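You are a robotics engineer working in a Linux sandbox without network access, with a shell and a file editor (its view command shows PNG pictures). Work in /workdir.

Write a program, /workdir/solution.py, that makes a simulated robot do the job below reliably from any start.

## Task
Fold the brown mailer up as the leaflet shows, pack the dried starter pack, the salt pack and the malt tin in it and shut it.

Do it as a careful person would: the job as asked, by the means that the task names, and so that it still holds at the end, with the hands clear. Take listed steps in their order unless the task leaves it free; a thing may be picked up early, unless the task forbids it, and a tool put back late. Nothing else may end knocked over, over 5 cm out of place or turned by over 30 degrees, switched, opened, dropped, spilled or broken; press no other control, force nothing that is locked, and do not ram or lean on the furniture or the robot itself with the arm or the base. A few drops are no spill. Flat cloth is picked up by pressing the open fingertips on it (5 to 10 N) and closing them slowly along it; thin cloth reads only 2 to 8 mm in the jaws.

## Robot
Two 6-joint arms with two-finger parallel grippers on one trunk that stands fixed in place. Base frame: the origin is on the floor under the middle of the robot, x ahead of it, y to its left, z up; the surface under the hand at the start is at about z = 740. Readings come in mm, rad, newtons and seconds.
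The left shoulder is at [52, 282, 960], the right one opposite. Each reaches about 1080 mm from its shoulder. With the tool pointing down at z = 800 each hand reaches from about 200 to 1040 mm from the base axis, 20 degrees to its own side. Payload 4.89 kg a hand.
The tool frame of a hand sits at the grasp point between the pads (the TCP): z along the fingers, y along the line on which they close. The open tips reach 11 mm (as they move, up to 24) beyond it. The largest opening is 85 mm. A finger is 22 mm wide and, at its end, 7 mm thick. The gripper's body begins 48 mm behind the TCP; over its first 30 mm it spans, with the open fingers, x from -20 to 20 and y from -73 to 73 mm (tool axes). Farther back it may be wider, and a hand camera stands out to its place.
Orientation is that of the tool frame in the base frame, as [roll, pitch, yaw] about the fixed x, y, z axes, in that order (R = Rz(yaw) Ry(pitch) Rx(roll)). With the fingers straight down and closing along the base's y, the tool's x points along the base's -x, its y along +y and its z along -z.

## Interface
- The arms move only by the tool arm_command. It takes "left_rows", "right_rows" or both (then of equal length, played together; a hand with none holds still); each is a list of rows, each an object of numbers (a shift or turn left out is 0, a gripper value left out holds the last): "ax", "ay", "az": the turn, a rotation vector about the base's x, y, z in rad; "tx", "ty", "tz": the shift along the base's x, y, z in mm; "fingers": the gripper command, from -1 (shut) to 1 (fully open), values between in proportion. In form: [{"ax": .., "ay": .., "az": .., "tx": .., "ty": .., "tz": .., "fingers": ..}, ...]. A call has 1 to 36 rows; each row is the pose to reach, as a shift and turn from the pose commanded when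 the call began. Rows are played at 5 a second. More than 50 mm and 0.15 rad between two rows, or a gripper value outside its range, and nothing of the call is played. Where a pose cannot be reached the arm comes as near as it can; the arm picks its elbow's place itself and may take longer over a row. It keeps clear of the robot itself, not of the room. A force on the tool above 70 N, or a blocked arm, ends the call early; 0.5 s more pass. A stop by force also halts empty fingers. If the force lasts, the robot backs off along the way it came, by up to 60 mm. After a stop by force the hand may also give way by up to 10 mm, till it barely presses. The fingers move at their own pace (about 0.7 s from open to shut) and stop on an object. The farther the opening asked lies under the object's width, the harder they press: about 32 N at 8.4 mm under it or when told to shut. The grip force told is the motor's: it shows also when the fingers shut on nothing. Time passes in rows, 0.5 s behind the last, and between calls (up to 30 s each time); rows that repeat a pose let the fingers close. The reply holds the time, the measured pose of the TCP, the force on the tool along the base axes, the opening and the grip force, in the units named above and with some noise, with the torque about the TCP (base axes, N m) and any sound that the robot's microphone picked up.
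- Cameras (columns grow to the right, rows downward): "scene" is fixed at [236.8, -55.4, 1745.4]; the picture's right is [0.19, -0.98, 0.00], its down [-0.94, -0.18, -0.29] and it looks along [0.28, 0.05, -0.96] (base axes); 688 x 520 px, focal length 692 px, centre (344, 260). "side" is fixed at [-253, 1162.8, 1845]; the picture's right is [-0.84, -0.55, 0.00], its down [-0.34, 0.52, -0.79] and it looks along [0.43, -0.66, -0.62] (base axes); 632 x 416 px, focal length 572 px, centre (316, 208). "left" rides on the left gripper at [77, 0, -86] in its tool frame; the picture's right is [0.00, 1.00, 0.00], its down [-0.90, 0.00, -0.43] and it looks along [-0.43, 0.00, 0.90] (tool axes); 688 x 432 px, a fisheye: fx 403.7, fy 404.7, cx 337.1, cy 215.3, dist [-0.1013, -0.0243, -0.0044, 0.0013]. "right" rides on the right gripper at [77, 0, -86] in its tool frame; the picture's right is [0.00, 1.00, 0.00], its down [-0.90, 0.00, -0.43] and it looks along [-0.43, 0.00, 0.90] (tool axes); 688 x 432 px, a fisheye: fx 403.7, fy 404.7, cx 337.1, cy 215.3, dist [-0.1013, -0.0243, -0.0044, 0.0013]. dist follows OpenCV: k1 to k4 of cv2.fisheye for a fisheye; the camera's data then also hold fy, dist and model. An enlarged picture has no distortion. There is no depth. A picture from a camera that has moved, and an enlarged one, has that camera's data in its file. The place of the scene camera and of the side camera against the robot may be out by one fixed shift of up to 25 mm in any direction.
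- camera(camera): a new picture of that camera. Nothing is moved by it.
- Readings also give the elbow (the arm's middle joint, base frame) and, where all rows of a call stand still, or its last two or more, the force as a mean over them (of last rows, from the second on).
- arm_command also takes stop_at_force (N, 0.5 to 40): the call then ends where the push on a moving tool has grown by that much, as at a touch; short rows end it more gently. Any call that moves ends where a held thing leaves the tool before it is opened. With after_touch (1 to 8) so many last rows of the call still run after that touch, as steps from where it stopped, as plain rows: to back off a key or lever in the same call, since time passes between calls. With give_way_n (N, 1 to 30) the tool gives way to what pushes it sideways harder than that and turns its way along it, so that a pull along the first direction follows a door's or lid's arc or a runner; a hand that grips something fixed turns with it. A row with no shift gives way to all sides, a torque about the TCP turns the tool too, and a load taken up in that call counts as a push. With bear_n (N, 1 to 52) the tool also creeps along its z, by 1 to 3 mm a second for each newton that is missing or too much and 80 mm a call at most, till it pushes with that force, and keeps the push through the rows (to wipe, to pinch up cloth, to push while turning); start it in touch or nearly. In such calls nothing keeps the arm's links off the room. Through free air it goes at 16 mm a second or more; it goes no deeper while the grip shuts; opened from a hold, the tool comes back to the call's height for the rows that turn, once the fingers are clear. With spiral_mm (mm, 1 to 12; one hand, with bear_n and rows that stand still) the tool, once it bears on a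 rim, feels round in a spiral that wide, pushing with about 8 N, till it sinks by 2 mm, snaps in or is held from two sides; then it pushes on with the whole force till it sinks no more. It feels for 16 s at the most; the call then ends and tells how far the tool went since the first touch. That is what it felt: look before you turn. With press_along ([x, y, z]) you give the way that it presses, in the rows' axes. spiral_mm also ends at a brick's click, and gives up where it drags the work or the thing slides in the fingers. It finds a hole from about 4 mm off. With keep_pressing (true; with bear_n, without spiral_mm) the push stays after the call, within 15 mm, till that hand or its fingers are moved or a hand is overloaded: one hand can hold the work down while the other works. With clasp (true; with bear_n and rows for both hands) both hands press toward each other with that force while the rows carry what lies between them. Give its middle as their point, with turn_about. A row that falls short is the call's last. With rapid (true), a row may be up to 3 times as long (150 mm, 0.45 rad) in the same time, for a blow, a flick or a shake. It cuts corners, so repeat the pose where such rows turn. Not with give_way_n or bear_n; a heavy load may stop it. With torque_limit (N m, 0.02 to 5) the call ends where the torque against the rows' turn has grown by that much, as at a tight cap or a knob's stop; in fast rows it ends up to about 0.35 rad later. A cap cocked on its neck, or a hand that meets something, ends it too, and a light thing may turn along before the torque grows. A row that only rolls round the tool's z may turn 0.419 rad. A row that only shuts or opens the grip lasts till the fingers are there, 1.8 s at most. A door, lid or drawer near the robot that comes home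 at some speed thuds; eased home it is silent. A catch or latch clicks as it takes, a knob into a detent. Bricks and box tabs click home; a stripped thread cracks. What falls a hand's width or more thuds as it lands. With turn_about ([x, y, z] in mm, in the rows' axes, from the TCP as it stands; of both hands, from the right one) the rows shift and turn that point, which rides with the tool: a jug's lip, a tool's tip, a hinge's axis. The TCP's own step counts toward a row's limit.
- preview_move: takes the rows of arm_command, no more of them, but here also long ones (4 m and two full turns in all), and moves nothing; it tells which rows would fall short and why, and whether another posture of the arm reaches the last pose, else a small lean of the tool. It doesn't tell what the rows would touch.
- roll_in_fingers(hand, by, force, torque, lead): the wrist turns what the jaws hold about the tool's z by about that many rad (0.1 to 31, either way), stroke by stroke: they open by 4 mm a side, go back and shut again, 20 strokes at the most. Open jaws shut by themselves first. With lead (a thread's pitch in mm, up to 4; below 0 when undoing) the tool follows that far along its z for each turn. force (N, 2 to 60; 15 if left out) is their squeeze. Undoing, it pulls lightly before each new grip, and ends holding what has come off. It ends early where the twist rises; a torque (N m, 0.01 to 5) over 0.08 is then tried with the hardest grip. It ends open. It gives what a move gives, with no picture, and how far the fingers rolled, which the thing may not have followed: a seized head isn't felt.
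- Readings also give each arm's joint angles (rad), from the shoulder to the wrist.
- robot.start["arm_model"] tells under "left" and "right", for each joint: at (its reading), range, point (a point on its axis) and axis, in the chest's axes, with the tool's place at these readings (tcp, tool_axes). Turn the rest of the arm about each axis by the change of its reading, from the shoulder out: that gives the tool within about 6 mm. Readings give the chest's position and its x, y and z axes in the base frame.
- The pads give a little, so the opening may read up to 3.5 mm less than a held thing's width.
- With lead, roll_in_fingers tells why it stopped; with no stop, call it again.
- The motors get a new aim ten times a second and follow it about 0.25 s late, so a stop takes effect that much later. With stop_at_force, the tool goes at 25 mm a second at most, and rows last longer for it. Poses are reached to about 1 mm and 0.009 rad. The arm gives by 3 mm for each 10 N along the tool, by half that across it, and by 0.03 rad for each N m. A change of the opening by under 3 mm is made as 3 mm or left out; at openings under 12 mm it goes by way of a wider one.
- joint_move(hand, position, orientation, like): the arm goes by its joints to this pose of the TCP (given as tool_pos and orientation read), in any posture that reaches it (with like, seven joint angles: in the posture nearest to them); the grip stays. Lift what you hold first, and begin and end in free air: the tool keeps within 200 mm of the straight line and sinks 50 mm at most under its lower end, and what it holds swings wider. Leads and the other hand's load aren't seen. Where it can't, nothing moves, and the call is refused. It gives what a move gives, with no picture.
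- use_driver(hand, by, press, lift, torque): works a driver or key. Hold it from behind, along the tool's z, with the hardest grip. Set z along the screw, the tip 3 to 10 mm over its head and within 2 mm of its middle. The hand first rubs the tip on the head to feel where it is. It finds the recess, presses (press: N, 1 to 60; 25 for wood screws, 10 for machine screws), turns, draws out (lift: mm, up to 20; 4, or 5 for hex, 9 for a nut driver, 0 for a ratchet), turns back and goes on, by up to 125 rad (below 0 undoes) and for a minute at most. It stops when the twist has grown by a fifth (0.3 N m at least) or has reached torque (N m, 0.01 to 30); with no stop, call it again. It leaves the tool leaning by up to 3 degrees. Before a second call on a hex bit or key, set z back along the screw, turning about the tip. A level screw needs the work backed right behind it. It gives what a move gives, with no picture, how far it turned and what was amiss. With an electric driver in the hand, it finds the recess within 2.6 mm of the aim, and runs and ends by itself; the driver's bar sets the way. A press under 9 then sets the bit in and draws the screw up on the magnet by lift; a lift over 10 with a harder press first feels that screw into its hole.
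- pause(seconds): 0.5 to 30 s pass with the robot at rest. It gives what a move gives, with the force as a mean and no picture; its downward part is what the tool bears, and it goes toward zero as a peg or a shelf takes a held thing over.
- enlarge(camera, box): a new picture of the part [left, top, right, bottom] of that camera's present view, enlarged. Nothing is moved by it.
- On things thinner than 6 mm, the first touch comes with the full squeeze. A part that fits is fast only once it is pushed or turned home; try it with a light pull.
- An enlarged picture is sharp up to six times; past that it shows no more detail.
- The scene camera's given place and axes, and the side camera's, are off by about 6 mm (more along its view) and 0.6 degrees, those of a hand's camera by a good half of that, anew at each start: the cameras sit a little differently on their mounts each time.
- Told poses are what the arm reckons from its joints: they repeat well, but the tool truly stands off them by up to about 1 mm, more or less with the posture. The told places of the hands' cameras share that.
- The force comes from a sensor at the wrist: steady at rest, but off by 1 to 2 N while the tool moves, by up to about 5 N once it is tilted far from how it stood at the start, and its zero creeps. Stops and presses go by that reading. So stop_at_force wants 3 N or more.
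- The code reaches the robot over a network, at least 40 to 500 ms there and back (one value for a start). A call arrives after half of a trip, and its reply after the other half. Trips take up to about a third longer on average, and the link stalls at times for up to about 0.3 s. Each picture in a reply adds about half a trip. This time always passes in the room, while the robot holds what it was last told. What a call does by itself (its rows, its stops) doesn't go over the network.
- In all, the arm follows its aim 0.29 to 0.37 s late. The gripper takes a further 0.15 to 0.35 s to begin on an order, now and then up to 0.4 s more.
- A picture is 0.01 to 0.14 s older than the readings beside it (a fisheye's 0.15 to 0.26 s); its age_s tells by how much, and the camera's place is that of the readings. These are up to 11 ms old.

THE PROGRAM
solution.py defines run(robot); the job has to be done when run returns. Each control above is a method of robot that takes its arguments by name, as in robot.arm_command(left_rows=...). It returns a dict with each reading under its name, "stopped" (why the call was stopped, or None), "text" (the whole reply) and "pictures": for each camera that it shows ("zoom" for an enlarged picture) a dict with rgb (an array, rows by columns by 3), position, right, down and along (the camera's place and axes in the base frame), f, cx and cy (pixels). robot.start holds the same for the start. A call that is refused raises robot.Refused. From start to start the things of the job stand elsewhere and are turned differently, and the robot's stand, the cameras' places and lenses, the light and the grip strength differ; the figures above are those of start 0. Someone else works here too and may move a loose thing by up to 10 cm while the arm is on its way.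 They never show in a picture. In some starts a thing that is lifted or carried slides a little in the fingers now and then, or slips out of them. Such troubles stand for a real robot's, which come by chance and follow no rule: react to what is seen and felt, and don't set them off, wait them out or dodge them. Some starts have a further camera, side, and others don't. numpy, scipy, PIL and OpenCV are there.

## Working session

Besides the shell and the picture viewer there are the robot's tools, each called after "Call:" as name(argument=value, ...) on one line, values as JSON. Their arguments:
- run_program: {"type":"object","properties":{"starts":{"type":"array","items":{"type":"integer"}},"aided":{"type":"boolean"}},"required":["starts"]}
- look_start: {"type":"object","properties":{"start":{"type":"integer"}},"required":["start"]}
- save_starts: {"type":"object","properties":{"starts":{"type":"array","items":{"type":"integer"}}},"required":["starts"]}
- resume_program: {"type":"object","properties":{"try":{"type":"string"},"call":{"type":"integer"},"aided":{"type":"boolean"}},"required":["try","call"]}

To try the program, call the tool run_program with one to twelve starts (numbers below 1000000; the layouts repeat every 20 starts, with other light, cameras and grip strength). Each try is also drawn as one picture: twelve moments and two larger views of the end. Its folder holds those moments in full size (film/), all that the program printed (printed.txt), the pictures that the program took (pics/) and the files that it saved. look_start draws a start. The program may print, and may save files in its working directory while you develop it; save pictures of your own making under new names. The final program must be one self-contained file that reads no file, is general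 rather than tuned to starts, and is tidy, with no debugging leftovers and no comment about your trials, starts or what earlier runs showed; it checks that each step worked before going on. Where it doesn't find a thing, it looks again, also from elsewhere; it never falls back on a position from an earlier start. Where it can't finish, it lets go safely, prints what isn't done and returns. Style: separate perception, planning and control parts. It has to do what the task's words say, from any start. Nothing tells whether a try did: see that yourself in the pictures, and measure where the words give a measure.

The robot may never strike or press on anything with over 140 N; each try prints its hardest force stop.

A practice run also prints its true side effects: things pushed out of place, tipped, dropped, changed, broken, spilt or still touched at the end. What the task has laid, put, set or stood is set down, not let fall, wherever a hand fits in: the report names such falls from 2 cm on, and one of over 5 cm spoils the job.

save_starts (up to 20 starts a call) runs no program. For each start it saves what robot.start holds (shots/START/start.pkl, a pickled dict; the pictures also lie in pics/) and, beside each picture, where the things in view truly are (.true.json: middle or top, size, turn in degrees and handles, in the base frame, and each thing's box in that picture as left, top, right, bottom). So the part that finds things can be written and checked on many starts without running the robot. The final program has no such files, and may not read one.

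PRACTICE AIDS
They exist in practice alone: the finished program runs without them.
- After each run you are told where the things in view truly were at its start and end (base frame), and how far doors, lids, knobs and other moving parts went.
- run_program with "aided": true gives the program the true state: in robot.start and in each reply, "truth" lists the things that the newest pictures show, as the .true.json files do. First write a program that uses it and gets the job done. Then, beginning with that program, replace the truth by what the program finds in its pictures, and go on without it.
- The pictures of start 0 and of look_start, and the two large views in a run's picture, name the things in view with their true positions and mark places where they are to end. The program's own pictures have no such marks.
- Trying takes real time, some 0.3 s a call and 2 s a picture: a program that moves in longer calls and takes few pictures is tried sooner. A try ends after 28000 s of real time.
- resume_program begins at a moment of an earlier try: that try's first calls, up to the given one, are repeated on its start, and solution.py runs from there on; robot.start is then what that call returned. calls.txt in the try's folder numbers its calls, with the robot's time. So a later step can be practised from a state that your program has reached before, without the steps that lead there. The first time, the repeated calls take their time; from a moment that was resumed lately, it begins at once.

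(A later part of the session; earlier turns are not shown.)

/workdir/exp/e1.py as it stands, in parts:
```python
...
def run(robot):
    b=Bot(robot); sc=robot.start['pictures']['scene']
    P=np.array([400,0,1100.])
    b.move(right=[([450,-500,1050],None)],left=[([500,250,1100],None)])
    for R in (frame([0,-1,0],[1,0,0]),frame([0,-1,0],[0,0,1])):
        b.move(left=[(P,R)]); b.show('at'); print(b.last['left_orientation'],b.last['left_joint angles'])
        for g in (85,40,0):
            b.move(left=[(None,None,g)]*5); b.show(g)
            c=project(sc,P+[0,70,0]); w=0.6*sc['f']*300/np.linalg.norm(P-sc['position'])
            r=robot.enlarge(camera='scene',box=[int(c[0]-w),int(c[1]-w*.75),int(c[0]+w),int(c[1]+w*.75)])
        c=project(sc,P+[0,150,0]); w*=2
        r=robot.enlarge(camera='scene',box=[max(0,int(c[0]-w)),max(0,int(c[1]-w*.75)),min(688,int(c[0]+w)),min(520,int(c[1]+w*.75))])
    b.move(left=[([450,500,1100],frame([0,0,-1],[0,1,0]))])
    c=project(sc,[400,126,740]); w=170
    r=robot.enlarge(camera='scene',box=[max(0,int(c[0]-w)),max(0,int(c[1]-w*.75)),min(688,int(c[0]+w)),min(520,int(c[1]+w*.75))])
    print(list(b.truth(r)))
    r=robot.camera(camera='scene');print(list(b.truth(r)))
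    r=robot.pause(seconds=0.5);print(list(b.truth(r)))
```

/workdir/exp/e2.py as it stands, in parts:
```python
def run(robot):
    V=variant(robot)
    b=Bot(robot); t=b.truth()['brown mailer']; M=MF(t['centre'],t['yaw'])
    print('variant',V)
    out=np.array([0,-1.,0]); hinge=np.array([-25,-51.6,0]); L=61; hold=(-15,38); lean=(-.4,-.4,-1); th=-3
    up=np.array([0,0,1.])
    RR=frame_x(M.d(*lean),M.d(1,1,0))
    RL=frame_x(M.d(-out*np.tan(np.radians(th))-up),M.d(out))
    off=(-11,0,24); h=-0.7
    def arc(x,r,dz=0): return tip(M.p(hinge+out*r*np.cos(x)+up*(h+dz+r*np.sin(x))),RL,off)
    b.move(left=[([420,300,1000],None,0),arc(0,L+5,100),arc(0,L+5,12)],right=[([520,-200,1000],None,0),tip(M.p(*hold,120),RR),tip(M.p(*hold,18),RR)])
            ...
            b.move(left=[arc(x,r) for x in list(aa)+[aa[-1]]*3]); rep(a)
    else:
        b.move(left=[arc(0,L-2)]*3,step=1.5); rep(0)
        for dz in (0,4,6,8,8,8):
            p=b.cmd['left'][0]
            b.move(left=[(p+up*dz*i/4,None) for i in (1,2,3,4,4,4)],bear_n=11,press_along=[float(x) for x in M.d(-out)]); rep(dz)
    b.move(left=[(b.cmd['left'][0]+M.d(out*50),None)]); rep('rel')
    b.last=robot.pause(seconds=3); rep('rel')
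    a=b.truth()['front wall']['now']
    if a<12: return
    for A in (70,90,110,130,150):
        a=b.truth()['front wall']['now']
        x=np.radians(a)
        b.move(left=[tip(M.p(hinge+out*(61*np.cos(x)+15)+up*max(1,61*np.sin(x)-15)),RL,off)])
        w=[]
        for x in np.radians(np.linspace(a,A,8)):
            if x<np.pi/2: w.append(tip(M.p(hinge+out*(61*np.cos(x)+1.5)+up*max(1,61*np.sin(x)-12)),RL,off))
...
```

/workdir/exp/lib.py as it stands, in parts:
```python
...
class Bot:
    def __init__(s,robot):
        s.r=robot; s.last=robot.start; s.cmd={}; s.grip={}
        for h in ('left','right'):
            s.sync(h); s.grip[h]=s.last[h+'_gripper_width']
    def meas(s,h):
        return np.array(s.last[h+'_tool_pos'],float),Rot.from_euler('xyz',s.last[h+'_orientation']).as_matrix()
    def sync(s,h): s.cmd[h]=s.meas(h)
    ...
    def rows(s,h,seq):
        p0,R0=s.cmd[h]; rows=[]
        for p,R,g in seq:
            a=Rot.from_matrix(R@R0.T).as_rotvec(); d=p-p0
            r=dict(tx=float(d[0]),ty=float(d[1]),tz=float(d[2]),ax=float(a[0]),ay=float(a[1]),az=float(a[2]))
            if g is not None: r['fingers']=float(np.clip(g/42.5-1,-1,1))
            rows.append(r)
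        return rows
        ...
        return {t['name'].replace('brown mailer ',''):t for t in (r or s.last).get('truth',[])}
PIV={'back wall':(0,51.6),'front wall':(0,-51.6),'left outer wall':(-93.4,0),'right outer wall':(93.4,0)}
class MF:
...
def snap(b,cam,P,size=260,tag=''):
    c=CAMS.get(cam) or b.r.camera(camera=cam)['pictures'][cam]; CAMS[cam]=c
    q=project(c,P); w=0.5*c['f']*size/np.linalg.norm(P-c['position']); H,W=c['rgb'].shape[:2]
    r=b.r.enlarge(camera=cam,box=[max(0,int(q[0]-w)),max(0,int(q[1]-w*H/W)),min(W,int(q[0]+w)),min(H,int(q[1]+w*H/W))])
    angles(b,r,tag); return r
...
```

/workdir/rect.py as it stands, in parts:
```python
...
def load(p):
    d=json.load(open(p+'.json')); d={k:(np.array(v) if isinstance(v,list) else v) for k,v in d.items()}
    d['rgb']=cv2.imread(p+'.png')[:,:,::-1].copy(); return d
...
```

View /workdir/view/a.png

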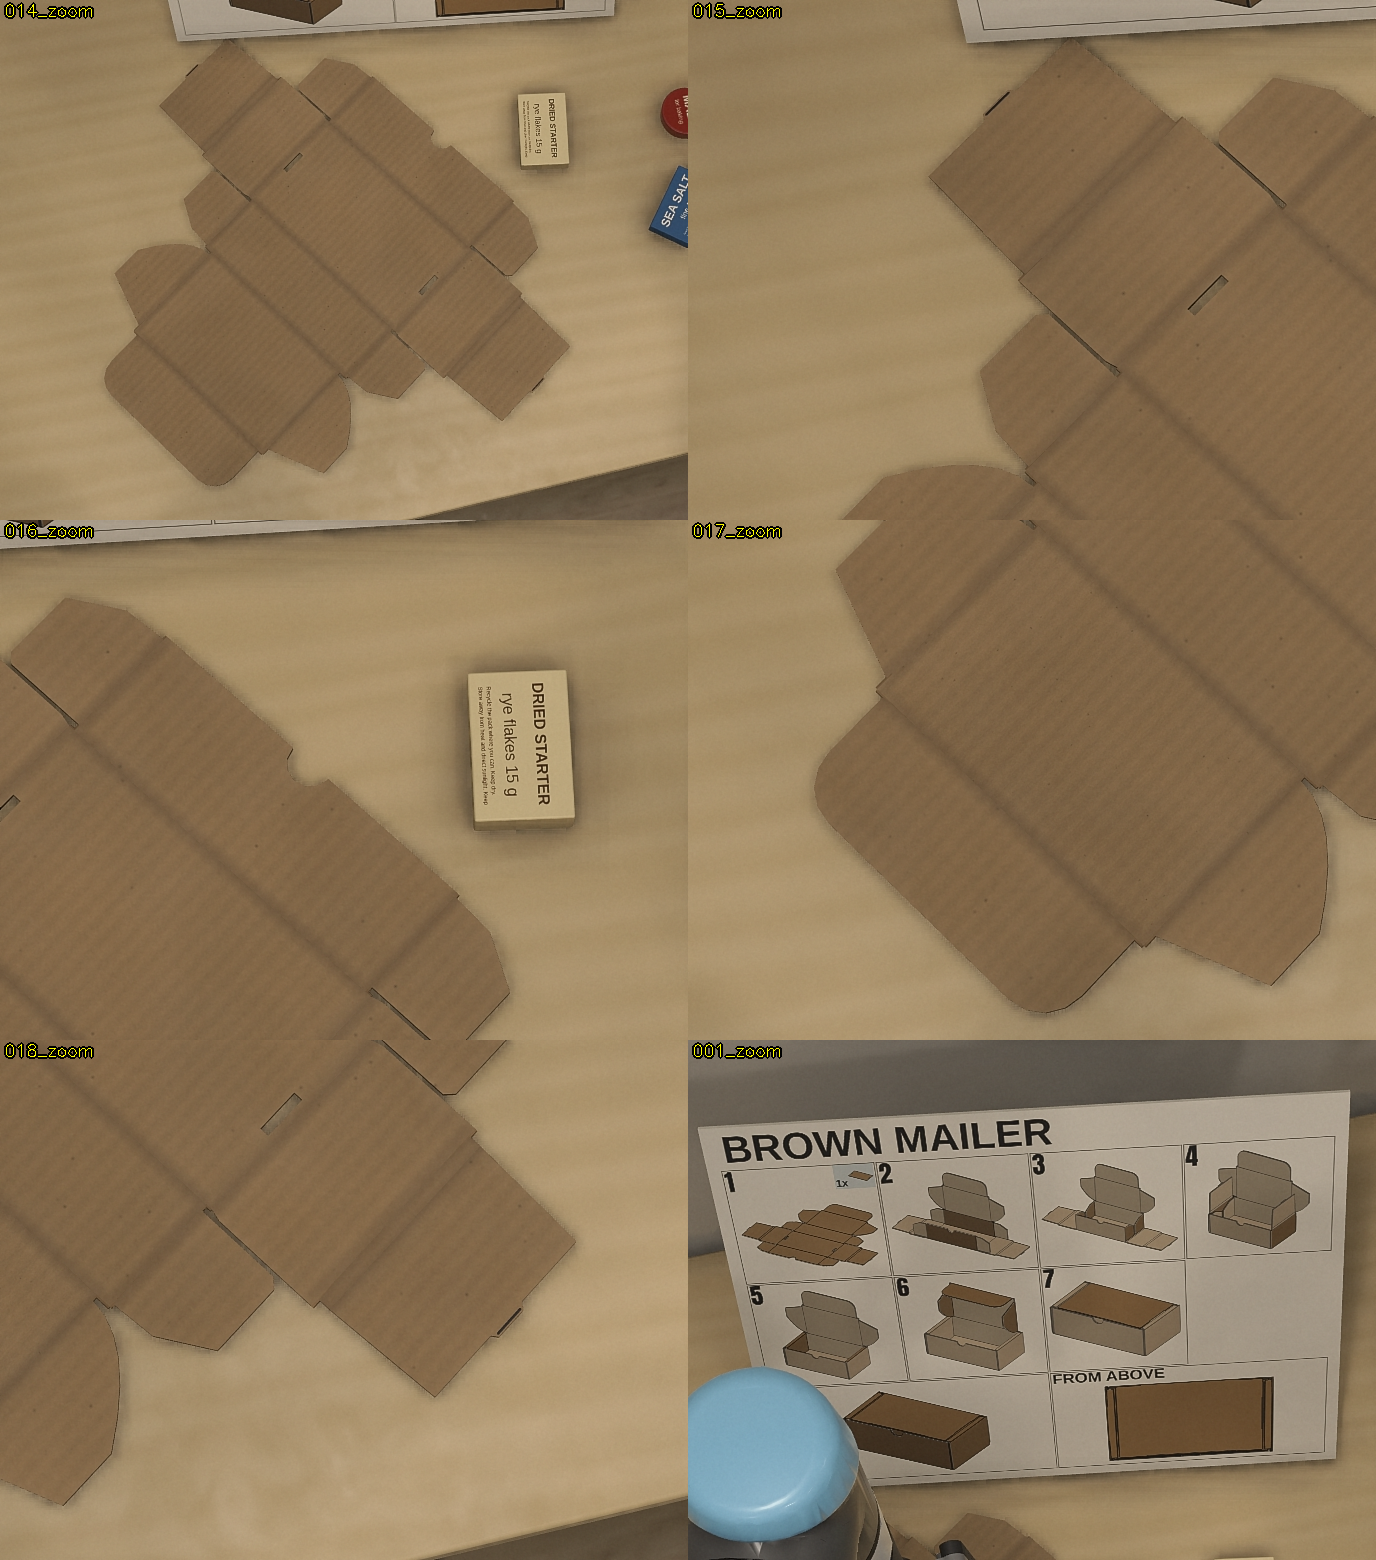

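```bash
mkdir -p /workdir/rep /workdir/src; cd /workdir; cat > rep/arm.py <<'EOF'
"""UR5e kinematics from a saved arm_model (development only)."""
import numpy as np, pickle
from scipy.spatial.transform import Rotation as Rot
_m=pickle.load(open('/workdir/shots/15/start.pkl','rb'))['arm_model']
J=[0,1,3,4,5,6]
def rodr(a,t):
    K=np.array([[0,-a[2],a[1]],[a[2],0,-a[0]],[-a[1],a[0],0]]); return np.eye(3)+np.sin(t)*K+(1-np.cos(t))*K@K
class Arm:
    def __init__(s,h):
        m=_m[h]; s.h=h; s.q0=np.array(m['at'])[J]; s.rng=np.array(m['range'])[J]
        s.P=np.array(m['point'])[J]+[0,0,960]; s.A=np.array(m['axis'])[J]; s.A/=np.linalg.norm(s.A,axis=1)[:,None]
        s.tcp=np.array(m['tcp'])+[0,0,960]; s.R0=Rot.from_matrix(np.array(m['tool_axes']).T).as_matrix()
    def fk(s,q):
        R=np.eye(3); t=np.zeros(3); P=[];A=[]
        for i in range(6):
            P.append(R@s.P[i]+t); A.append(R@s.A[i])
            Q=rodr(s.A[i],q[i]-s.q0[i]); t=t+R@(s.P[i]-Q@s.P[i]); R=R@Q
        return R@s.tcp+t,R@s.R0,np.array(P),np.array(A)
    def ik(s,p,R,q,n=30):
        q=q.copy()
        for i in range(n):
            t,Q,P,A=s.fk(q); E=R@Q.T
            w=0.5*np.array([E[2,1]-E[1,2],E[0,2]-E[2,0],E[1,0]-E[0,1]])
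            if np.trace(E)<1.5: w=Rot.from_matrix(E).as_rotvec()
            e=np.r_[p-t,300*w]
            if np.linalg.norm(e)<0.2: break
            Jm=np.r_[np.cross(A,t-P).T,300*A.T]
            dq=np.linalg.solve(Jm.T@Jm+100*np.eye(6),Jm.T@e); dq*=min(1,0.3/max(np.abs(dq).max(),1e-9))
            q=np.clip(q+dq,s.rng[:,0],s.rng[:,1])
        return q,np.linalg.norm(e)
    def capsules(s,q):
        t,R,P,A=s.fk(q); z=R[:,2]
        sh=P[1]; off=sh-P[0]; off=off/np.linalg.norm(off)
        el=P[2]; el2=el+off*((sh-el)@off)
        return [(P[0]-[0,0,120],P[0]+[0,0,20],62),(P[0],sh+off*15,60),(sh,el2,55),(el2+off*15,el,58),(el,P[3],42),(P[3]-off*10,P[4],42),(P[4]+(P[4]-P[5])*.15,P[5],42),(P[5]-z*115,P[5]-z*5,40)]
ARMS={h:Arm(h) for h in ('left','right')}
def segdist(a,b,c,d):
    t=np.linspace(0,1,12)[:,None]; X=a+(b-a)*t; v=d-c
    u=np.clip((X-c)@v/(v@v),0,1)[:,None]; return np.linalg.norm(X-c-u*v,axis=1).min()
if __name__=='__main__':
    for h in ARMS:
        a=ARMS[h]; print(a.fk(a.q0)[0]); 
        for c in a.capsules(a.q0): print(np.round(c[0]),np.round(c[1]),c[2])
    a=ARMS['left']; print(a.fk(np.array([0.059,0.398,1.466,1.864,1.571,0.059]))[0])
EOF
python3 rep/arm.py; python3 - <<'EOF'
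import mujoco
print(mujoco.mj_multiRay.__doc__)
print(mujoco.mj_geomDistance.__doc__)
EOF
python3 - <<'EOF'
import json,glob
for i in range(20):
    seen={}
    for f in sorted(glob.glob(f'/workdir/shots/{i}/pics/*.true.json')):
        for t in json.load(open(f))['things']:
            if 'pivot' in t: continue
            seen[(t['name'],tuple(t.get('centre',[0])))]=t
    print(i,'; '.join(f"{k[0].split()[-1] if 'pack' not in k[0] else k[0].split()[-2]} {int(t['centre'][0])},{int(t['centre'][1])},{int(t['yaw'])}" for k,t in seen.items() if 'centre' in t and (t['centre'][1]>-330) ))
EOF
```

```text
[ 609.5  160.7 1063.6]
[ 60. 420. 840.] [ 60. 420. 980.] 62
[ 60. 420. 960.] [ 27. 271. 960.] 60
[ 30. 285. 960.] [ 134.  262. 1372.] 55
[ 131.  248. 1372.] [ 162.  390. 1372.] 58
[ 162.  390. 1372.] [ 540.  306. 1306.] 42
[ 542.  316. 1306.] [ 512.  182. 1306.] 42
[ 497.  186. 1321.] [ 610.  161. 1206.] 42
[ 610.  161. 1321.] [ 610.  161. 1211.] 40
[ 581.4 -351.4 1007.3]
[  60. -420.  840.] [  60. -420.  980.] 62
[  60. -420.  960.] [  79. -268.  960.] 60
[  78. -283.  960.] [ 117. -288. 1383.] 55
[ 119. -273. 1383.] [ 101. -418. 1383.] 58
[ 101. -418. 1383.] [ 466. -465. 1249.] 42
[ 465. -475. 1249.] [ 482. -339. 1249.] 42
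[ 467. -337. 1264.] [ 581. -351. 1149.] 42
[ 581. -351. 1264.] [ 581. -351. 1154.] 40
[690.99375952 248.55400507 996.44661648]
mj_multiRay(m: mujoco._structs.MjModel, d: mujoco._structs.MjData, pnt: typing.Annotated[numpy.typing.NDArray[numpy.float64], "[3, 1]"], vec: typing.Annotated[numpy.typing.NDArray[numpy.float64], "[m, 1]"], geomgroup: typing.Annotated[numpy.typing.NDArray[numpy.uint8], "[6, 1]"] | None, flg_static: bool, bodyexclude: typing.SupportsInt | typing.SupportsIndex, geomid: typing.Annotated[numpy.typing.NDArray[numpy.int32], "[m, 1]", "flags.writeable"], dist: typing.Annotated[numpy.typing.NDArray[numpy.float64], "[m, 1]", "flags.writeable"], normal: typing.Annotated[numpy.typing.NDArray[numpy.float64], "[m, 1]", "flags.writeable"] | None, nray: typing.SupportsInt | typing.SupportsIndex, cutoff: typing.SupportsFloat | typing.SupportsIndex) -> None

Intersect multiple rays emanating from a single point, compute normals if given. Similar semantics to mj_ray, but vec, normal and dist are arrays. Geoms further than cutoff are ignored.

mj_geomDistance(m: mujoco._structs.MjModel, d: mujoco._structs.MjData, geom1: typing.SupportsInt | typing.SupportsIndex, geom2: typing.SupportsInt | typing.SupportsIndex, distmax: typing.SupportsFloat | typing.SupportsIndex, fromto: typing.Annotated[numpy.typing.NDArray[numpy.float64], "[m, n]", "flags.writeable", "flags.c_contiguous"] | None) -> float

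Return smallest signed distance between two geoms and optionally segment from geom1 to geom2.

0 mailer 428,206,-155; starter 306,-229,21; salt 437,-137,-87; tin 525,-181,129; leaflet 753,144,-88; disc 490,-310,-90; seal 395,-300,-90
1 mailer 558,76,34; starter 604,-110,169; salt 504,-219,-39; tin 591,-244,177
2 mailer 294,229,-82; starter 270,-150,84; salt 517,30,-13; tin 402,-20,114; disc 490,-260,-90; seal 395,-250,-90; leaflet 766,174,-91
3 mailer 460,281,1; starter 476,-79,37; salt 432,39,-177; tin 509,-169,22; disc 590,-260,-90; seal 495,-250,-90; weight 405,-260,-90; leaflet 854,206,-87
4 mailer 382,115,-25; starter 330,-101,0; salt 487,-98,31; tin 594,-118,-118; disc 540,-310,-90; leaflet 797,129,-93; seal 445,-300,-90
5 mailer 415,243,-15; starter 334,-53,18; salt 523,-31,23; tin 300,48,123; disc 540,-210,-90
6 mailer 461,383,-62; starter 340,76,114; salt 504,-16,157; tin 607,-55,-163; disc 590,-210,-90; seal 495,-200,-90
7 mailer 346,205,-56; starter 537,-163,2; salt 309,-123,-22; tin 446,-111,141; leaflet 737,30,-96; disc 490,-310,-90; seal 395,-300,-90
8 mailer 497,162,115; starter 432,-210,-78; salt 678,-174,-174; tin 585,-120,95; seal 545,-300,-90; disc 640,-310,-90; leaflet 907,69,-94; weight 455,-310,-90
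9 mailer 447,167,-5; starter 365,-16,-142; salt 590,-28,178; tin 457,-138,-106; leaflet 797,151,-84; disc 540,-310,-90; seal 445,-300,-90
10 mailer 363,209,-85; starter 502,-206,98; salt 321,-210,114; tin 298,-125,75; leaflet 724,26,-97
11 mailer 442,252,-27; starter 569,-131,-146; salt 349,-48,-32; tin 484,-43,-100; seal 495,-250,-90; disc 590,-260,-90
12 mailer 439,241,-108; starter 321,-150,-120; salt 378,-28,-34; tin 488,-95,145; disc 540,-260,-90; seal 445,-250,-90; leaflet 803,163,-94; weight 355,-260,-90
13 mailer 427,122,11; starter 274,-76,-179; salt 440,-134,10; tin 503,-47,-96; disc 490,-260,-90; seal 395,-250,-90
14 mailer 492,61,-103; starter 350,-181,-8; salt 361,-266,61; tin 685,-149,-5; leaflet 858,91,-90
15 mailer 438,126,-105; starter 510,-119,171; salt 635,-127,94; tin 382,-257,127
16 mailer 468,216,32; starter 516,-213,-66; salt 412,3,-110; tin 625,36,170; leaflet 804,62,-90; disc 540,-310,-90; seal 445,-300,-90
17 mailer 352,225,-91; starter 280,-66,-133; salt 403,-46,-62; tin 516,-57,0; leaflet 756,227,-91; disc 490,-210,-90
18 mailer 449,197,132; starter 245,-171,161; salt 328,-99,-178; tin 502,-42,90; leaflet 744,222,-88; disc 490,-260,-90; seal 395,-250,-90
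19 mailer 297,175,-90; starter 323,-164,4; salt 487,-151,-68; tin 515,-9,152; disc 490,-260,-90; seal 395,-250,-90; leaflet 743,99,-96; weight 305,-260,-90
```

```bash
cd /workdir; cat > rep/sim.py <<'EOF'
"""A rough stand-in for the robot and the mailer (development only)."""
import numpy as np, mujoco, cv2, copy, pickle, sys
from scipy.spatial.transform import Rotation as Rot, Slerp
sys.path.insert(0,'/workdir/rep')
from arm import ARMS, segdist
K=1e-3
def f(*a): return ' '.join('%.6g'%x for x in np.ravel(a))
def mir(P): return [(-u,v) for u,v in P]
def rc(u0,u1,v0,v1): return [(u0,v0),(u1,v0),(u1,v1),(u0,v1)]
PAN=[('base',None,(0,0),None,rc(-92.4,92.4,-50.6,50.6),0),
 ('front wall','base',(0,-51.6),(-1,0),rc(-90,90,-112.6,-52.6),.17),
 ('back wall','base',(0,51.6),(1,0),rc(-90,90,52.6,111.6),.17),
 ('lid','back wall',(0,112.6),(1,0),rc(-82,82,113.6,211.2),.15),
 ('tuck flap','lid',(0,212.2),(1,0),[(-77.5,213.2),(77.5,213.2),(77.5,244.5),(71,260),(55.5,266.5),(-55.5,266.5),(-71,260),(-77.5,244.5)],.14)]
for n,s in (('left',-1),('right',1)):
    m=(lambda P:P) if s>0 else mir
    ear=[(91,54.5),(137.5,54.5),(137.5,94),(112,110),(91,110)]
    PAN+=[(n+' back ear','back wall',(s*90,82),(0,-s),m(ear),.05),(n+' front ear','front wall',(s*90,-82),(0,-s),m([(u,-v) for u,v in ear]),.05),
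      (n+' lid wing','lid',(s*82,160),(0,-s),m([(83,114.5),(92,115.5),(108,123),(124,139),(134,157),(134,187),(83,206)]),.085),
      (n+' outer wall','base',(s*93.4,0),(0,-s),m(rc(94.4,153.4,-53,53)),.1),
      (n+' wall top',n+' outer wall',(s*154.4,0),(0,-s),m(rc(154.9,160.8,-49,49)),.095),
      (n+' inner wall',n+' wall top',(s*161.3,0),(0,-s),m([(162.3,-49),(220.3,-46),(220.3,46),(162.3,49)]),.095)]
ITEMS={'dried starter pack':('box',(35,22.5,8.5),.025,(.9,.85,.6)),'salt pack':('box',(32.5,20,8.5),.04,(.2,.35,.7)),'malt tin':('cylinder',(23,8.5),.035,(.7,.15,.15))}
def build(mu):
    A=[];
    def mesh(n,V): A.append(f'<mesh name="{n}" vertex="{f(np.array(V)*K)}"/>')
    def body(name):
        n,par,piv,ax,poly,my=[p for p in PAN if p[0]==name][0]
        pp=[p[2] for p in PAN if p[0]==par]; pp=pp[0] if pp else (0,0)
        mesh(n,[(u-piv[0],v-piv[1],z) for u,v in poly for z in(-1.5,1.5)])
        col=np.array([.66,.48,.3])*(1+.12*((hash(len(n)*7+ord(n[-1])+ord(n[-6 if len(n)>6 else 0]))%5)-2)/2)
        if 'ear' in n: col=np.array([.75,.4,.25])
        if 'wing' in n: col=np.array([.6,.55,.25])
        j='<freejoint name="base"/>' if par is None else f'<joint name="{n}" axis="{f(ax,)} 0" range="-100 178" armature="2e-5" damping="0.002"/>'
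        return f'<body name="{n}" pos="{f((piv[0]-pp[0])*K,(piv[1]-pp[1])*K,0)}">{j}<geom name="{n}" type="mesh" mesh="{n}" density="170" friction="{mu}" rgba="{f(col)} 1" contype="1" conaffinity="1"/>'+''.join(body(p[0]) for p in PAN if p[1]==n)+'</body>'
    mailer=body('base')
    mesh('palm',[(x,y,-49) for x in(-19,19) for y in(-20,20)]+[(x,y,-78) for x in(-22,22) for y in(-38,38)]+[(39*np.cos(a),39*np.sin(a),z) for a in np.arange(12)*np.pi/6 for z in(-100,-145)])
    for s,t in((1,'p'),(-1,'m')):
        mesh('fol'+t,[(x,s*y,z) for x in(-11,11) for y,z in((6.5,-7),(13,-7))]+[(x,s*y,z) for x in(-13,13) for y,z in((3,-40),(3,-48),(31,-48),(31,-54),(22,-57))])
    mesh('leaf',[(x,y,z) for y in(-210,210) for x,z in((-96,0),(96,0),(20,265))])
    G='';E='';ACT=''
    for i,h in enumerate(('left','right')):
        c=f'contype="{2<<i}" conaffinity="{1+(4>>i)}" mass="0.01" '; dark='rgba=".25 .25 .3 1"' if i==0 else 'rgba=".2 .32 .25 1"'
        fin=''
        for s,t in((1,'p'),(-1,'m')):
            fin+=f'''<body name="{h}f{t}" gravcomp="1"><joint name="{h}f{t}" type="slide" axis="0 {s} 0" range="0 .0426" armature="0.3" damping="60"/>
            <geom name="{h} pad{t}" type="box" size=".011 .00325 .01875" pos="0 {s*.00325} -.01875" {c} friction="1.0" priority="1" rgba=".5 .5 .55 1"/>
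            <geom name="{h} fol{t}" type="mesh" mesh="fol{t}" {c} {dark} friction="0.7"/></body>'''
            for nm,sz in(('spr','.0195 .005 .031'),('drv','.012 .007 .021'),('cpl','.011 .005 .029')):
                fin+=f'<geom name="{h} {nm}{t}" type="box" size="{sz}" pos="0 .05 -.05" euler="10 0 0" {c} {dark}/>'
            ACT+=f'<position name="{h}f{t}" joint="{h}f{t}" kp="9000" forcerange="-32 32"/>'
        E+=f'<joint joint1="{h}fp" joint2="{h}fm" solref="0.004 1" solimp=".99 .999 .001"/>'
        G+=f'''<body name="{h}car" gravcomp="1"><freejoint name="{h}car"/><inertial pos="0 0 0" mass="3000" diaginertia="300 300 300"/>
        <body name="{h}" gravcomp="1"><inertial pos="0 0 0" mass="1" diaginertia=".01 .01 .01"/>
        <joint name="{h}x" type="slide" axis="1 0 0" stiffness="5000" damping="150"/><joint name="{h}y" type="slide" axis="0 1 0" stiffness="5000" damping="150"/><joint name="{h}z" type="slide" axis="0 0 1" stiffness="3300" damping="120"/>
        <joint name="{h}a" axis="1 0 0" stiffness="33" damping="1.2"/><joint name="{h}b" axis="0 1 0" stiffness="33" damping="1.2"/><joint name="{h}c" axis="0 0 1" stiffness="33" damping="1.2"/>
        <geom name="{h} palm" type="mesh" mesh="palm" {c} {dark}/>
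        <geom name="{h} box" type="box" size=".01 .017 .018" pos="-.046 0 -.103" {c} {dark}/>
        <geom name="{h} cam" type="box" size=".015 .015 .016" pos=".081 0 -.101" euler="0 -25.5 0" {c} rgba=".1 .1 .1 1"/>
        <geom name="{h} stalk" type="capsule" size=".007" fromto=".038 0 -.123 .079 0 -.105" {c} {dark}/>
        <geom name="{h} wrist" type="cylinder" size=".04" fromto="0 0 -.145 0 0 -.3" {c} rgba=".6 .7 .8 1"/>{fin}</body></body>'''
        for k in range(7): G+=f'<body name="{h}L{k}" mocap="true"><geom name="{h}L{k}" type="capsule" size=".05 .1" contype="0" conaffinity="0" group="1" rgba=".7 .75 .8 1"/></body>'
    for n,(t,sz,m,col) in ITEMS.items():
        G+=f'<body name="{n}"><freejoint name="{n}"/><geom name="{n}" type="{t}" size="{f(np.array(sz)*K)}" mass="{m}" friction="{mu}" rgba="{f(col)} 1"/></body>'
    for n,s in(('left',-1),('right',1)):
        E+=f'<connect name="{n} tab" site1="{n} tab" site2="{n} slot" active="false" solref="0.006 1"/>'
        mailer=mailer.replace(f'<geom name="{n} inner wall"',f'<site name="{n} tab" pos="{s*.059} 0 0"/><geom name="{n} inner wall"').replace('<geom name="base"',f'<site name="{n} slot" pos="{s*.0865} 0 .002"/><geom name="base"')
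    return f'''<mujoco><option timestep="0.002" integrator="implicitfast" cone="elliptic" impratio="10"><flag midphase="disable" multiccd="enable"/></option>
    <default><geom solref="0.004 1" solimp=".97 .995 .001" friction="{mu}"/></default><asset>{''.join(A)}</asset>
    <worldbody><geom name="table" type="plane" size="2 2 .1" pos="0 0 .74" rgba=".86 .8 .65 1"/>
    <body name="leaflet" mocap="true"><geom name="leaflet" type="mesh" mesh="leaf" rgba=".95 .95 .95 1"/></body>
    <geom name="mount" type="box" size=".1 .55 .02" pos=".04 0 .777" rgba=".2 .2 .25 1"/>
    {mailer}{G}</worldbody><equality>{E}</equality><actuator>{ACT}</actuator></mujoco>'''
class Refused(Exception): pass
H=('left','right')
class Sim:
    Refused=Refused
    def __init__(s,mailer=(440,280,-90),items=((380,-60,20),(480,-100,70),(520,-20,0)),leaflet=(860,150,0),mu=0.5,verbose=True):
        s.m=m=mujoco.MjModel.from_xml_string(build(mu)); s.d=d=mujoco.MjData(m); s.verbose=verbose
        def put(n,p,yaw): d.joint(n).qpos[:]=np.r_[np.array(p)*K,np.cos(np.radians(yaw)/2),0,0,np.sin(np.radians(yaw)/2)]
        put('base',(*mailer[:2],741.5),mailer[2])
        for n,t in zip(ITEMS,items): put(n,(*t[:2],748.5),t[2])
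        i=m.body('leaflet').mocapid[0]; d.mocap_pos[i]=np.r_[leaflet[:2],740]*K; d.mocap_quat[i]=[np.cos(np.radians(leaflet[2])/2),0,0,np.sin(np.radians(leaflet[2])/2)]
        s.cn=[p[0] for p in PAN[1:]]; s.my=np.array([p[5] for p in PAN[1:]]); s.cj=np.array([m.joint(n).id for n in s.cn]); s.cq=m.jnt_qposadr[s.cj]
        n=len(s.cn)
        s.S=S=dict(t=0.,rest=np.zeros(n),peak=np.full(n,np.radians(9.)),creep=np.zeros(n),cmd={},f1={},f2={},q={},w={},wt={},wdelay={},frames=[],hits={},maxf=0,ncall=0)
        for h,p in zip(H,((691,249,996),(607,-306,986))):
            R=np.diag([-1.,1,-1]); p=np.array(p,float)
            S['cmd'][h]=(p,R); S['f1'][h]=(p,R); S['f2'][h]=(p,R); S['w'][h]=S['wt'][h]=85.; S['q'][h]=ARMS[h].ik(p,R,ARMS[h].q0)[0]
            d.joint(h+'fp').qpos=d.joint(h+'fm').qpos=.0425
        s.gname=[m.geom(i).name for i in range(m.ngeom)]; s.film=None; s.view=None; s.nextframe=0
        s.ids={h:dict(car=m.joint(h+'car').qposadr[0],dof=m.joint(h+'car').dofadr[0],fp=m.joint(h+'fp').qposadr[0],x=m.joint(h+'x').qposadr[0],b=m.body(h).id,fb=[m.body(h+'f'+t).id for t in'pm'],g=[[m.geom(f'{h} {nm}{t}').id for nm in('spr','drv','cpl')] for t in'pm'],act=[m.actuator(h+'f'+t).id for t in'pm']) for h in H}
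        for _ in range(10): s.tick(S['cmd'])
        s.start=s.reply()
    def save(s,fn):
        st=np.zeros(mujoco.mj_stateSize(s.m,mujoco.mjtState.mjSTATE_INTEGRATION)); mujoco.mj_getState(s.m,s.d,st,mujoco.mjtState.mjSTATE_INTEGRATION); return st,copy.deepcopy(s.S)
    def load(s,x):
        mujoco.mj_setState(s.m,s.d,x[0],mujoco.mjtState.mjSTATE_INTEGRATION); s.S=copy.deepcopy(x[1]); s.tick(s.S['cmd']); s.start=s.reply(); s.nextframe=s.S['t']
    def creases(s,dt):
        S=s.S; q=s.d.qpos[s.cq]; y=np.radians(9)
        S['peak']=np.maximum(S['peak'],np.abs(q)); r=S['rest']
        load=np.abs(q-r)/np.maximum(S['peak']*.433+.567*y,1e-3)
        fw=np.where(q>y,.567*(q-y),np.where(q<-y,.567*(q+y),0))
        S['creep']=np.where((load>.6)&(q>.5),S['creep']+(1-S['creep'])*dt/15,S['creep'])
        fw=fw+np.where(q>.5,S['creep']*.14*(q-fw),0)
        r=np.where((q>y)&(fw>r),fw,r); r=np.where((q<-y)&(fw<r),fw,r)
        gap=r-q; lim=np.radians(6)+.25*gap
        r=np.where((r>0)&(gap>lim+np.radians(2)),r-(gap-lim-np.radians(2))*dt*.9*np.clip(gap/.5,0,1)**2,r)
        S['rest']=r; s.m.qpos_spring[s.cq]=r; s.m.jnt_stiffness[s.cj]=s.my/(S['peak']*.433+.567*y)
        for n in H:
            e=s.m.equality(n+' tab').id
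            if not s.d.eq_active[e] and np.linalg.norm(s.d.site(n+' tab').xpos-s.d.site(n+' slot').xpos)<.0016: s.d.eq_active[e]=1; s.sound='a click'
    def tick(s,aim,dt=.02):
        m,d,S=s.m,s.d,s.S
        for h in H:
            I=s.ids[h]; a=dt/.09; old=S['f2'][h]
            def lp(x,y):
                return (x[0]+(y[0]-x[0])*a, x[1] if np.abs(x[1]-y[1]).max()<1e-5 else Rot.from_rotvec(Rot.from_matrix(y[1]@x[1].T).as_rotvec()*a).as_matrix()@x[1])
            S['f1'][h]=lp(S['f1'][h],aim[h]); new=S['f2'][h]=lp(old,S['f1'][h])
            qt=np.zeros(4); mujoco.mju_mat2Quat(qt,old[1].ravel()); d.qpos[I['car']:I['car']+7]=np.r_[old[0]*K,qt]
            E=old[1].T@new[1]; d.qvel[I['dof']:I['dof']+6]=np.r_[(new[0]-old[0])*K,.5*(E[2,1]-E[1,2]),.5*(E[0,2]-E[2,0]),.5*(E[1,0]-E[0,1])]/dt
            Q=S['wdelay'].setdefault(h,[]); 
            while Q and Q[0][0]<=S['t']: S['wt'][h]=Q.pop(0)[1]
            tgt=S['wt'][h] if S['wt'][h]>.1 else -6
            S['w'][h]+=np.clip(tgt-S['w'][h],-120*dt,120*dt); d.ctrl[I['act']]=S['w'][h]*K/2
            y=d.qpos[I['fp']]/K; al=np.arcsin((y-5.5)/57.5); zt=-77.5+57.5*np.cos(al)+44.5; de=np.radians(40.06)-al
            A=np.array([13.2,-77.5]);B=np.array([y+7.7,zt-44.5]);C=np.array([30.6,-83.5]);D=C+[31.5*np.cos(de)+6.1*np.sin(de),31.5*np.sin(de)-6.1*np.cos(de)];F=np.array([y+25.7,zt-51])
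            for sg,fb,gs in zip((1,-1),I['fb'],I['g']):
                m.body_pos[fb,2]=zt*K; m.body_simple[fb]=0
                for g,(P,Q2) in zip(gs,((A,B),(C,D),(D,F))):
                    c=(P+Q2)/2; an=-np.arctan2(sg*(Q2-P)[0],(Q2-P)[1]); m.geom_pos[g]=[0,sg*c[0]*K,c[1]*K]; m.geom_quat[g]=[np.cos(an/2),np.sin(an/2),0,0]
        s.creases(dt); mujoco.mj_step(m,d,int(round(dt/.002))); S['t']+=dt
        for c in d.contact:
            a,b=s.gname[c.geom1],s.gname[c.geom2]
            for x,y in((a,b),(b,a)):
                p=x.split()
                if p[0] in H and len(p)==2 and p[1][:3] in('spr','drv','cpl','pal','box','cam','sta','wri')+(('fol',) if s.report_fol else ()) or (x in('leaflet','mount')):
                    k=(x.rstrip('pm') if p[-1][:3] in('spr','drv','cpl','fol') else x,y); S['hits'].setdefault(k,round(S['t'],1))
        S['maxf']=max(S['maxf'],*[np.linalg.norm(s.force(h)) for h in H])
        if s.film and S['t']>=s.nextframe: s.nextframe=S['t']+s.film; s.snap()
    report_fol=False
    def force(s,h):
        I=s.ids[h]; return s.S['f2'][h][1]@(s.d.qpos[I['x']:I['x']+3]*[5000,5000,3300])
    def track(s,aim):
        S=s.S; caps={}
        for h in H:
            q,e=ARMS[h].ik(*aim[h],S['q'][h]); S['q'][h]=q; caps[h]=ARMS[h].capsules(q)
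            if e>2: S['hits'].setdefault((h,'IK',tuple(np.round(np.degrees(q)/30).astype(int)*30)),round(S['t'],1))
            for k,(a,b,r) in enumerate(caps[h][:7]):
                i=s.m.body(f'{h}L{k}').mocapid[0]; s.d.mocap_pos[i]=(a+b)/2*K; qt=np.zeros(4); mujoco.mju_quatZ2Vec(qt,b-a); s.d.mocap_quat[i]=qt
                g=s.m.geom(f'{h}L{k}'); g.size[:2]=r*K,np.linalg.norm(b-a)/2*K; s.m.geom_rbound[g.id]=g.size[0]+g.size[1]; s.m.geom_aabb[g.id]=[0,0,0,r*K,r*K,g.size[0]+g.size[1]]
        dd=min((segdist(a,b,c,e)-r-r2,i,j) for i,(a,b,r) in enumerate(caps['left']) for j,(c,e,r2) in enumerate(caps['right']) if i>1 and j>1)
        if dd[0]<25: S['hits'].setdefault(('arms',dd[1],dd[2],int(dd[0]//10*10)),round(S['t'],1))
        if np.linalg.norm(aim['left'][0]-aim['right'][0])<300:
            gl=[i for i,n in enumerate(s.gname) if n.startswith('left ') and len(n.split())==2]; gr=[i for i,n in enumerate(s.gname) if n.startswith('right ') and len(n.split())==2]
            dd=min((mujoco.mj_geomDistance(s.m,s.d,a,b,.03,None),s.gname[a],s.gname[b]) for a in gl for b in gr)
            if dd[0]<.02: S['hits'].setdefault(('hands',dd[1],dd[2],int(dd[0]*1000//10*10)),round(S['t'],1))
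    sound=None
    def arm_command(s,left_rows=None,right_rows=None,stop_at_force=None,**kw):
        S=s.S; rows={'left':left_rows,'right':right_rows}; n=len(left_rows or right_rows); assert 1<=n<=36
        base=dict(S['cmd']); aim=dict(base); f0={h:s.force(h) for h in H}; stopped=None; s.sound=None; S['ncall']+=1
        for i in range(n):
            nxt=dict(aim)
            for h in H:
                if rows[h]:
                    r=rows[h][i]; nxt[h]=(base[h][0]+[r.get(k,0) for k in('tx','ty','tz')],Rot.from_rotvec([r.get(k,0) for k in('ax','ay','az')]).as_matrix()@base[h][1])
                    if 'fingers' in r: S['wdelay'][h].append((S['t']+.25,(r['fingers']+1)*42.5))
            dp={h:nxt[h][0]-aim[h][0] for h in H}; dr={h:Rot.from_matrix(nxt[h][1]@aim[h][1].T).as_rotvec() for h in H}
            L=max(np.linalg.norm(x) for x in dp.values()); assert L<=50.01 and max(np.linalg.norm(x) for x in dr.values())<=.1501,(L,dr)
            N=10 if not stop_at_force else max(10,int(L/25/.02)); a0=dict(aim)
            s.track(nxt)
            for k in range(1,N+1):
                aim={h:(a0[h][0]+dp[h]*k/N,Rot.from_rotvec(dr[h]*k/N).as_matrix()@a0[h][1] if dr[h].any() else a0[h][1]) for h in H}
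                s.tick(aim)
                for h in H:
                    if np.linalg.norm(s.force(h))>70: stopped='force'
                    if stop_at_force and rows[h] and np.linalg.norm(s.force(h)-f0[h])>stop_at_force: stopped='touch'
                if stopped: break
            if stopped:
                aim={h:(s.d.body(h).xpos/K+0,S['f2'][h][1]) for h in H}; break
        S['cmd']=aim
        for _ in range(35): s.tick(aim)
        return s.reply(stopped)
    def pause(s,seconds):
        s.sound=None
        for _ in range(int(seconds/.02)): s.tick(s.S['cmd'])
        return s.reply()
    def camera(s,camera): return s.reply()
    def angles(s): return dict(zip(s.cn,np.degrees(s.d.qpos[s.cq])))
    def reply(s,stopped=None):
        r={'stopped':stopped,'text':'sound: '+s.sound if s.sound else '','time':s.S['t'],'pictures':{}}
        for h in H:
            b=s.d.body(h); r[h+'_tool_pos']=b.xpos/K; r[h+'_orientation']=Rot.from_matrix(b.xmat.reshape(3,3)).as_euler('xyz'); r[h+'_force']=s.force(h)
            r[h+'_gripper_width']=2*s.d.qpos[s.ids[h]['fp']]/K; r[h+'_gripper_force']=abs(s.d.actuator_force[s.ids[h]['act'][0]]); r[h+'_joint angles']=np.insert(s.S['q'][h],2,0)
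        T=[]
        for n,b in [('brown mailer','base')]+[(n,n) for n in ITEMS]:
            R=s.d.body(b).xmat.reshape(3,3); T.append(dict(name=n,centre=s.d.body(b).xpos/K,yaw=np.degrees(np.arctan2(R[1,0],R[0,0])),tilt=np.degrees(np.arccos(np.clip(R[2,2],-1,1)))))
        T+=[dict(name='brown mailer '+n,now=a) for n,a in s.angles().items()]; r['truth']=T
        return r
    def render(s,eye,at,W=420,Hh=320,fov=32,arms=False,up=(0,0,1)):
        eye=np.array(eye,float)*K; z=np.array(at)*K-eye; z/=np.linalg.norm(z); x=np.cross(z,up); x/=np.linalg.norm(x); y=np.cross(z,x)
        fl=W/2/np.tan(np.radians(fov/2)); U,V=np.meshgrid((np.arange(W)-W/2)/fl,(np.arange(Hh)-Hh/2)/fl); D=z+U[...,None]*x+V[...,None]*y; D/=np.linalg.norm(D,axis=2,keepdims=True)
        n=W*Hh; gid=np.zeros(n,np.int32); dist=np.zeros(n); nr=np.zeros(3*n); mujoco.mj_kinematics(s.m,s.d)
        mujoco.mj_multiRay(s.m,s.d,eye,D.ravel(),np.array([1,arms,0,0,0,0],np.uint8),True,-1,gid,dist,nr,n,5.)
        gid=gid.reshape(Hh,W); nr=nr.reshape(Hh,W,3); col=s.m.geom_rgba[gid,:3]*(.62+.38*np.abs(nr@[-.35,.3,.89]))[...,None]*1.15
        e=np.zeros((Hh,W),bool); e[1:]|=gid[1:]!=gid[:-1]; e[:,1:]|=gid[:,1:]!=gid[:,:-1]; col[e]*=.45; col[gid<0]=1
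        return (np.clip(col,0,1)*255).astype(np.uint8)[:,:,::-1].copy()
    def snap(s,tag=''):
        b=s.d.body('base'); c=b.xpos/K; R=b.xmat.reshape(3,3); R=Rot.from_euler('z',np.arctan2(R[1,0],R[0,0])).as_matrix()
        for v in s.view or [((-450,-650,500),(0,20,60))]:
            im=s.render(c+R@v[0],c+R@v[1],**(v[2] if len(v)>2 else {})); cv2.putText(im,'%.1f %s'%(s.S['t'],tag),(3,14),0,.5,(0,0,200),1); s.frames.append(im)
    frames=[]
    def sheet(s,fn,cols=4,n=16):
        F=s.frames
        if len(F)>n: F=[F[int(i)] for i in np.linspace(0,len(F)-1,n)]
        F=F+[F[0]*0]*(-len(F)%cols); cv2.imwrite(fn,np.vstack([np.hstack(F[i:i+cols]) for i in range(0,len(F),cols)]))
if __name__=='__main__':
    import time
    s=Sim(); t=time.time(); s.arm_command(left_rows=[dict(tx=-20*i,tz=-14*i,fingers=-1) for i in range(14)]); print(time.time()-t,s.S['t'],s.m.body_subtreemass[s.m.body('base').id])
    t=time.time(); s.snap(); print(time.time()-t); s.view=[((0,-1200,900),(0,0,100),dict(arms=True,fov=60))]; s.snap(); s.sheet('/workdir/view/a.png',2); print(s.S['hits'],s.reply()['left_tool_pos'],s.reply()['left_gripper_width'])
EOF
python3 rep/sim.py
```

```text
0.18136096000671387 3.700000000000003 0.05370303131174062
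0.05976510047912598
{('left wrist', 'base'): 1.0} [431.01035814 249.         814.0072507 ] -2.16178341603465
```

View /workdir/view/a.png

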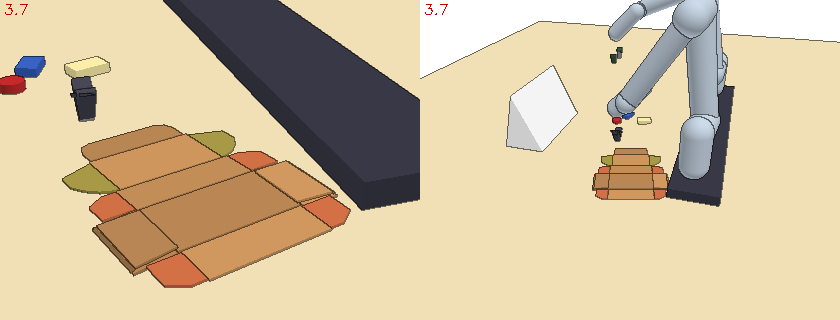

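```bash
cd /workdir; python3 - <<'EOF'
import sys; sys.path.insert(0,'rep')
from sim import *
s=Sim()
for n in ('left palm','left wrist','left cam','left padp','left sprp'): print(n,s.d.geom(n).xpos,s.m.geom(n).pos,s.m.geom(n).size,s.m.geom(n).sameframe)
print(s.d.body('left').xpos,s.d.body('left').xmat,s.d.body('base').xpos)
EOF
```

```text
left palm [0.691      0.249      1.09836867] [-5.35480907e-19 -5.85682242e-19 -1.02368672e-01] [0.039      0.039      0.05336867] [3]
left wrist [0.691  0.249  1.2185] [ 0.      0.     -0.2225] [0.04   0.0775 0.    ] [3]
left cam [0.61  0.249 1.097] [ 0.081  0.    -0.101] [0.015 0.015 0.016] [0]
left padp [0.691     0.29475   1.0037358] [ 0.       0.00325 -0.01875] [0.011   0.00325 0.01875] [3]
left sprp [0.691     0.2807    1.0514929] [ 0.         0.0317    -0.0554929] [0.0195 0.005  0.031 ] [0]
[0.691 0.249 0.996] [-1.00000000e+00  1.15228349e-59 -1.90470927e-41  1.25395402e-59
  1.00000000e+00 -5.33785051e-20  1.90470927e-41 -5.33785051e-20
 -1.00000000e+00] [0.55150026 0.2803059  1.60046235]
```

```bash
cd /workdir; python3 - <<'EOF'
import sys; sys.path.insert(0,'rep')
import re
t=open('rep/sim.py').read()
t=t.replace("s.d=d=mujoco.MjData(m); s.verbose=verbose","s.d=d=mujoco.MjData(m); s.verbose=verbose; m.bvh_aabb[m.body_bvhadr[m.body_bvhadr>=0],3:]+=.25")
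open('rep/sim.py','w').write(t)
from sim import *
old=Sim.tick
def tk(s,a,dt=.02):
    old(s,a,.002); print(s.d.body('base').xpos,[(s.gname[c.geom1],s.gname[c.geom2],round(c.dist*1000,2)) for c in s.d.contact if c.dist<-.0002][:6],np.round(np.degrees(s.d.qpos[s.cq]),1))
Sim.tick=tk
s=Sim()
EOF
```

```text
[0.44   0.28   0.7415] [] [-0. -0.  0. -0.  0.  0.  0.  0.  0.  0. -0.  0. -0.  0.  0.  0.]
[0.44       0.28       0.74150172] [] [-0.  -0.   0.  -0.  -0.  -0.   0.  -0.1  0.3  0.3 -0.  -0.  -0.  -0.1
  0.3  0.3]
[0.43999975 0.27999991 0.74148903] [] [-0.4 -0.4  0.2  0.  -0.  -0.  -0.  -0.7  1.1  1.2 -0.  -0.  -0.  -0.8
  1.1  1.2]
[0.43999988 0.27999997 0.74229971] [('table', 'tuck flap', -0.21), ('table', 'tuck flap', -0.2)] [-1.  -1.   0.5  0.3 -0.1 -0.1 -0.1 -5.4  5.7  6.3 -0.1 -0.1 -0.1 -5.5
  5.8  6.3]
[0.44000981 0.28000009 0.74383369] [('table', 'left outer wall', -3.42), ('table', 'left outer wall', -3.28), ('table', 'left wall top', -3.51), ('table', 'left wall top', -3.38), ('table', 'left wall top', -0.38), ('table', 'left inner wall', -3.35)] [ -7.1  -7.8   3.4   3.   -0.9  -0.9  -0.5 -17.5  17.1  20.1  -0.9  -0.9
  -0.5 -17.6  17.2  20.2]
[0.4400821  0.27998172 0.75908657] [('table', 'tuck flap', -0.32), ('table', 'tuck flap', -0.3), ('table', 'left outer wall', -0.54), ('table', 'left outer wall', -0.24), ('table', 'left wall top', -0.94), ('table', 'left wall top', -0.62)] [-12.3 -14.8   5.9   6.   -1.6  -1.7  -0.9 -31.7  31.   36.1  -1.6  -1.7
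  -0.9 -31.8  31.   36.2]
[0.44056228 0.27998184 0.7764448 ] [] [-15.2 -19.5   6.5   7.7  -2.1  -2.2  -1.3 -41.9  41.   47.9  -2.1  -2.2
  -1.3 -41.9  41.   48. ]
[0.44130575 0.27998277 0.79211082] [] [-16.4 -22.6   5.8   8.   -2.3  -2.6  -1.5 -50.2  49.5  57.9  -2.3  -2.6
  -1.5 -50.3  49.5  58. ]
[0.44220205 0.27998455 0.80677097] [] [-16.2 -24.3   3.9   7.1  -2.4  -2.7  -1.6 -56.9  56.6  66.3  -2.4  -2.7
  -1.6 -56.9  56.6  66.4]
[0.44318661 0.2799868  0.82059514] [('table', 'tuck flap', -1.07), ('table', 'tuck flap', -1.06)] [-14.7 -24.7   2.1   6.5  -2.3  -2.8  -1.6 -62.   62.5  73.3  -2.3  -2.8
  -1.6 -62.   62.4  73.4]
```

```bash
cd /workdir; python3 - <<'EOF'
import sys; sys.path.insert(0,'rep')
import sim, mujoco, numpy as np
for name,rep in (('orig',[]),('pyr',[('cone="elliptic" impratio="10"','')]),('solref',[('<geom solref="0.004 1"','<geom solref="0.008 1"')]),('dt',[('timestep="0.002"','timestep="0.001"')]),('euler',[('implicitfast','Euler')]),('arm',[('2e-5','1e-4')])):
    x=sim.build(.5)
    for a,b in rep: x=x.replace(a,b)
    m=mujoco.MjModel.from_xml_string(x); d=mujoco.MjData(m)
    d.joint('base').qpos[:3]=[.44,.28,.7415]; d.joint('leftcar').qpos[2]=2; d.joint('rightcar').qpos[2]=3
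    for i,n in enumerate(sim.ITEMS): d.joint(n).qpos[:3]=[1,i*.1,.75]
    d.mocap_pos[m.body('leaflet').mocapid[0]]=[2,0,0]
    for p in sim.PAN[1:]: m.jnt_stiffness[m.joint(p[0]).id]=p[5]/.157
    mujoco.mj_step(m,d,100); print(name,d.joint('base').qpos[:3],m.dof_armature[6:9])
EOF
```

```text
orig [0.44       0.28       0.74149967] [2.e-05 2.e-05 2.e-05]
pyr [0.44       0.28       0.74149995] [2.e-05 2.e-05 2.e-05]
solref [0.43999999 0.28       0.7414987 ] [2.e-05 2.e-05 2.e-05]
dt [0.44       0.28       0.74149967] [2.e-05 2.e-05 2.e-05]
euler [0.44       0.28       0.74149967] [2.e-05 2.e-05 2.e-05]
arm [0.44       0.28       0.74149973] [0.0001 0.0001 0.0001]
```

```bash
cd /workdir; sed -i "s/        for _ in range(10): s.tick(S\['cmd'\])/        mujoco.mj_forward(m,d)\n        for _ in range(10): s.tick(S['cmd'])/; s/mujoco.mj_setState(s.m,s.d,x\[0\],mujoco.mjtState.mjSTATE_INTEGRATION);/mujoco.mj_setState(s.m,s.d,x[0],mujoco.mjtState.mjSTATE_INTEGRATION); mujoco.mj_forward(s.m,s.d);/; s/range=\"0 .0426\"/range=\"0 .0426\" solreflimit=\"0.004 1\" solimplimit=\".99 .999 .001\"/" rep/sim.py; python3 rep/sim.py
```

```text
0.26248788833618164 3.700000000000003 0.05370303131174062
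0.08501172065734863
{} [431.01035814 249.         814.0072507 ] -0.027393500928617313
```

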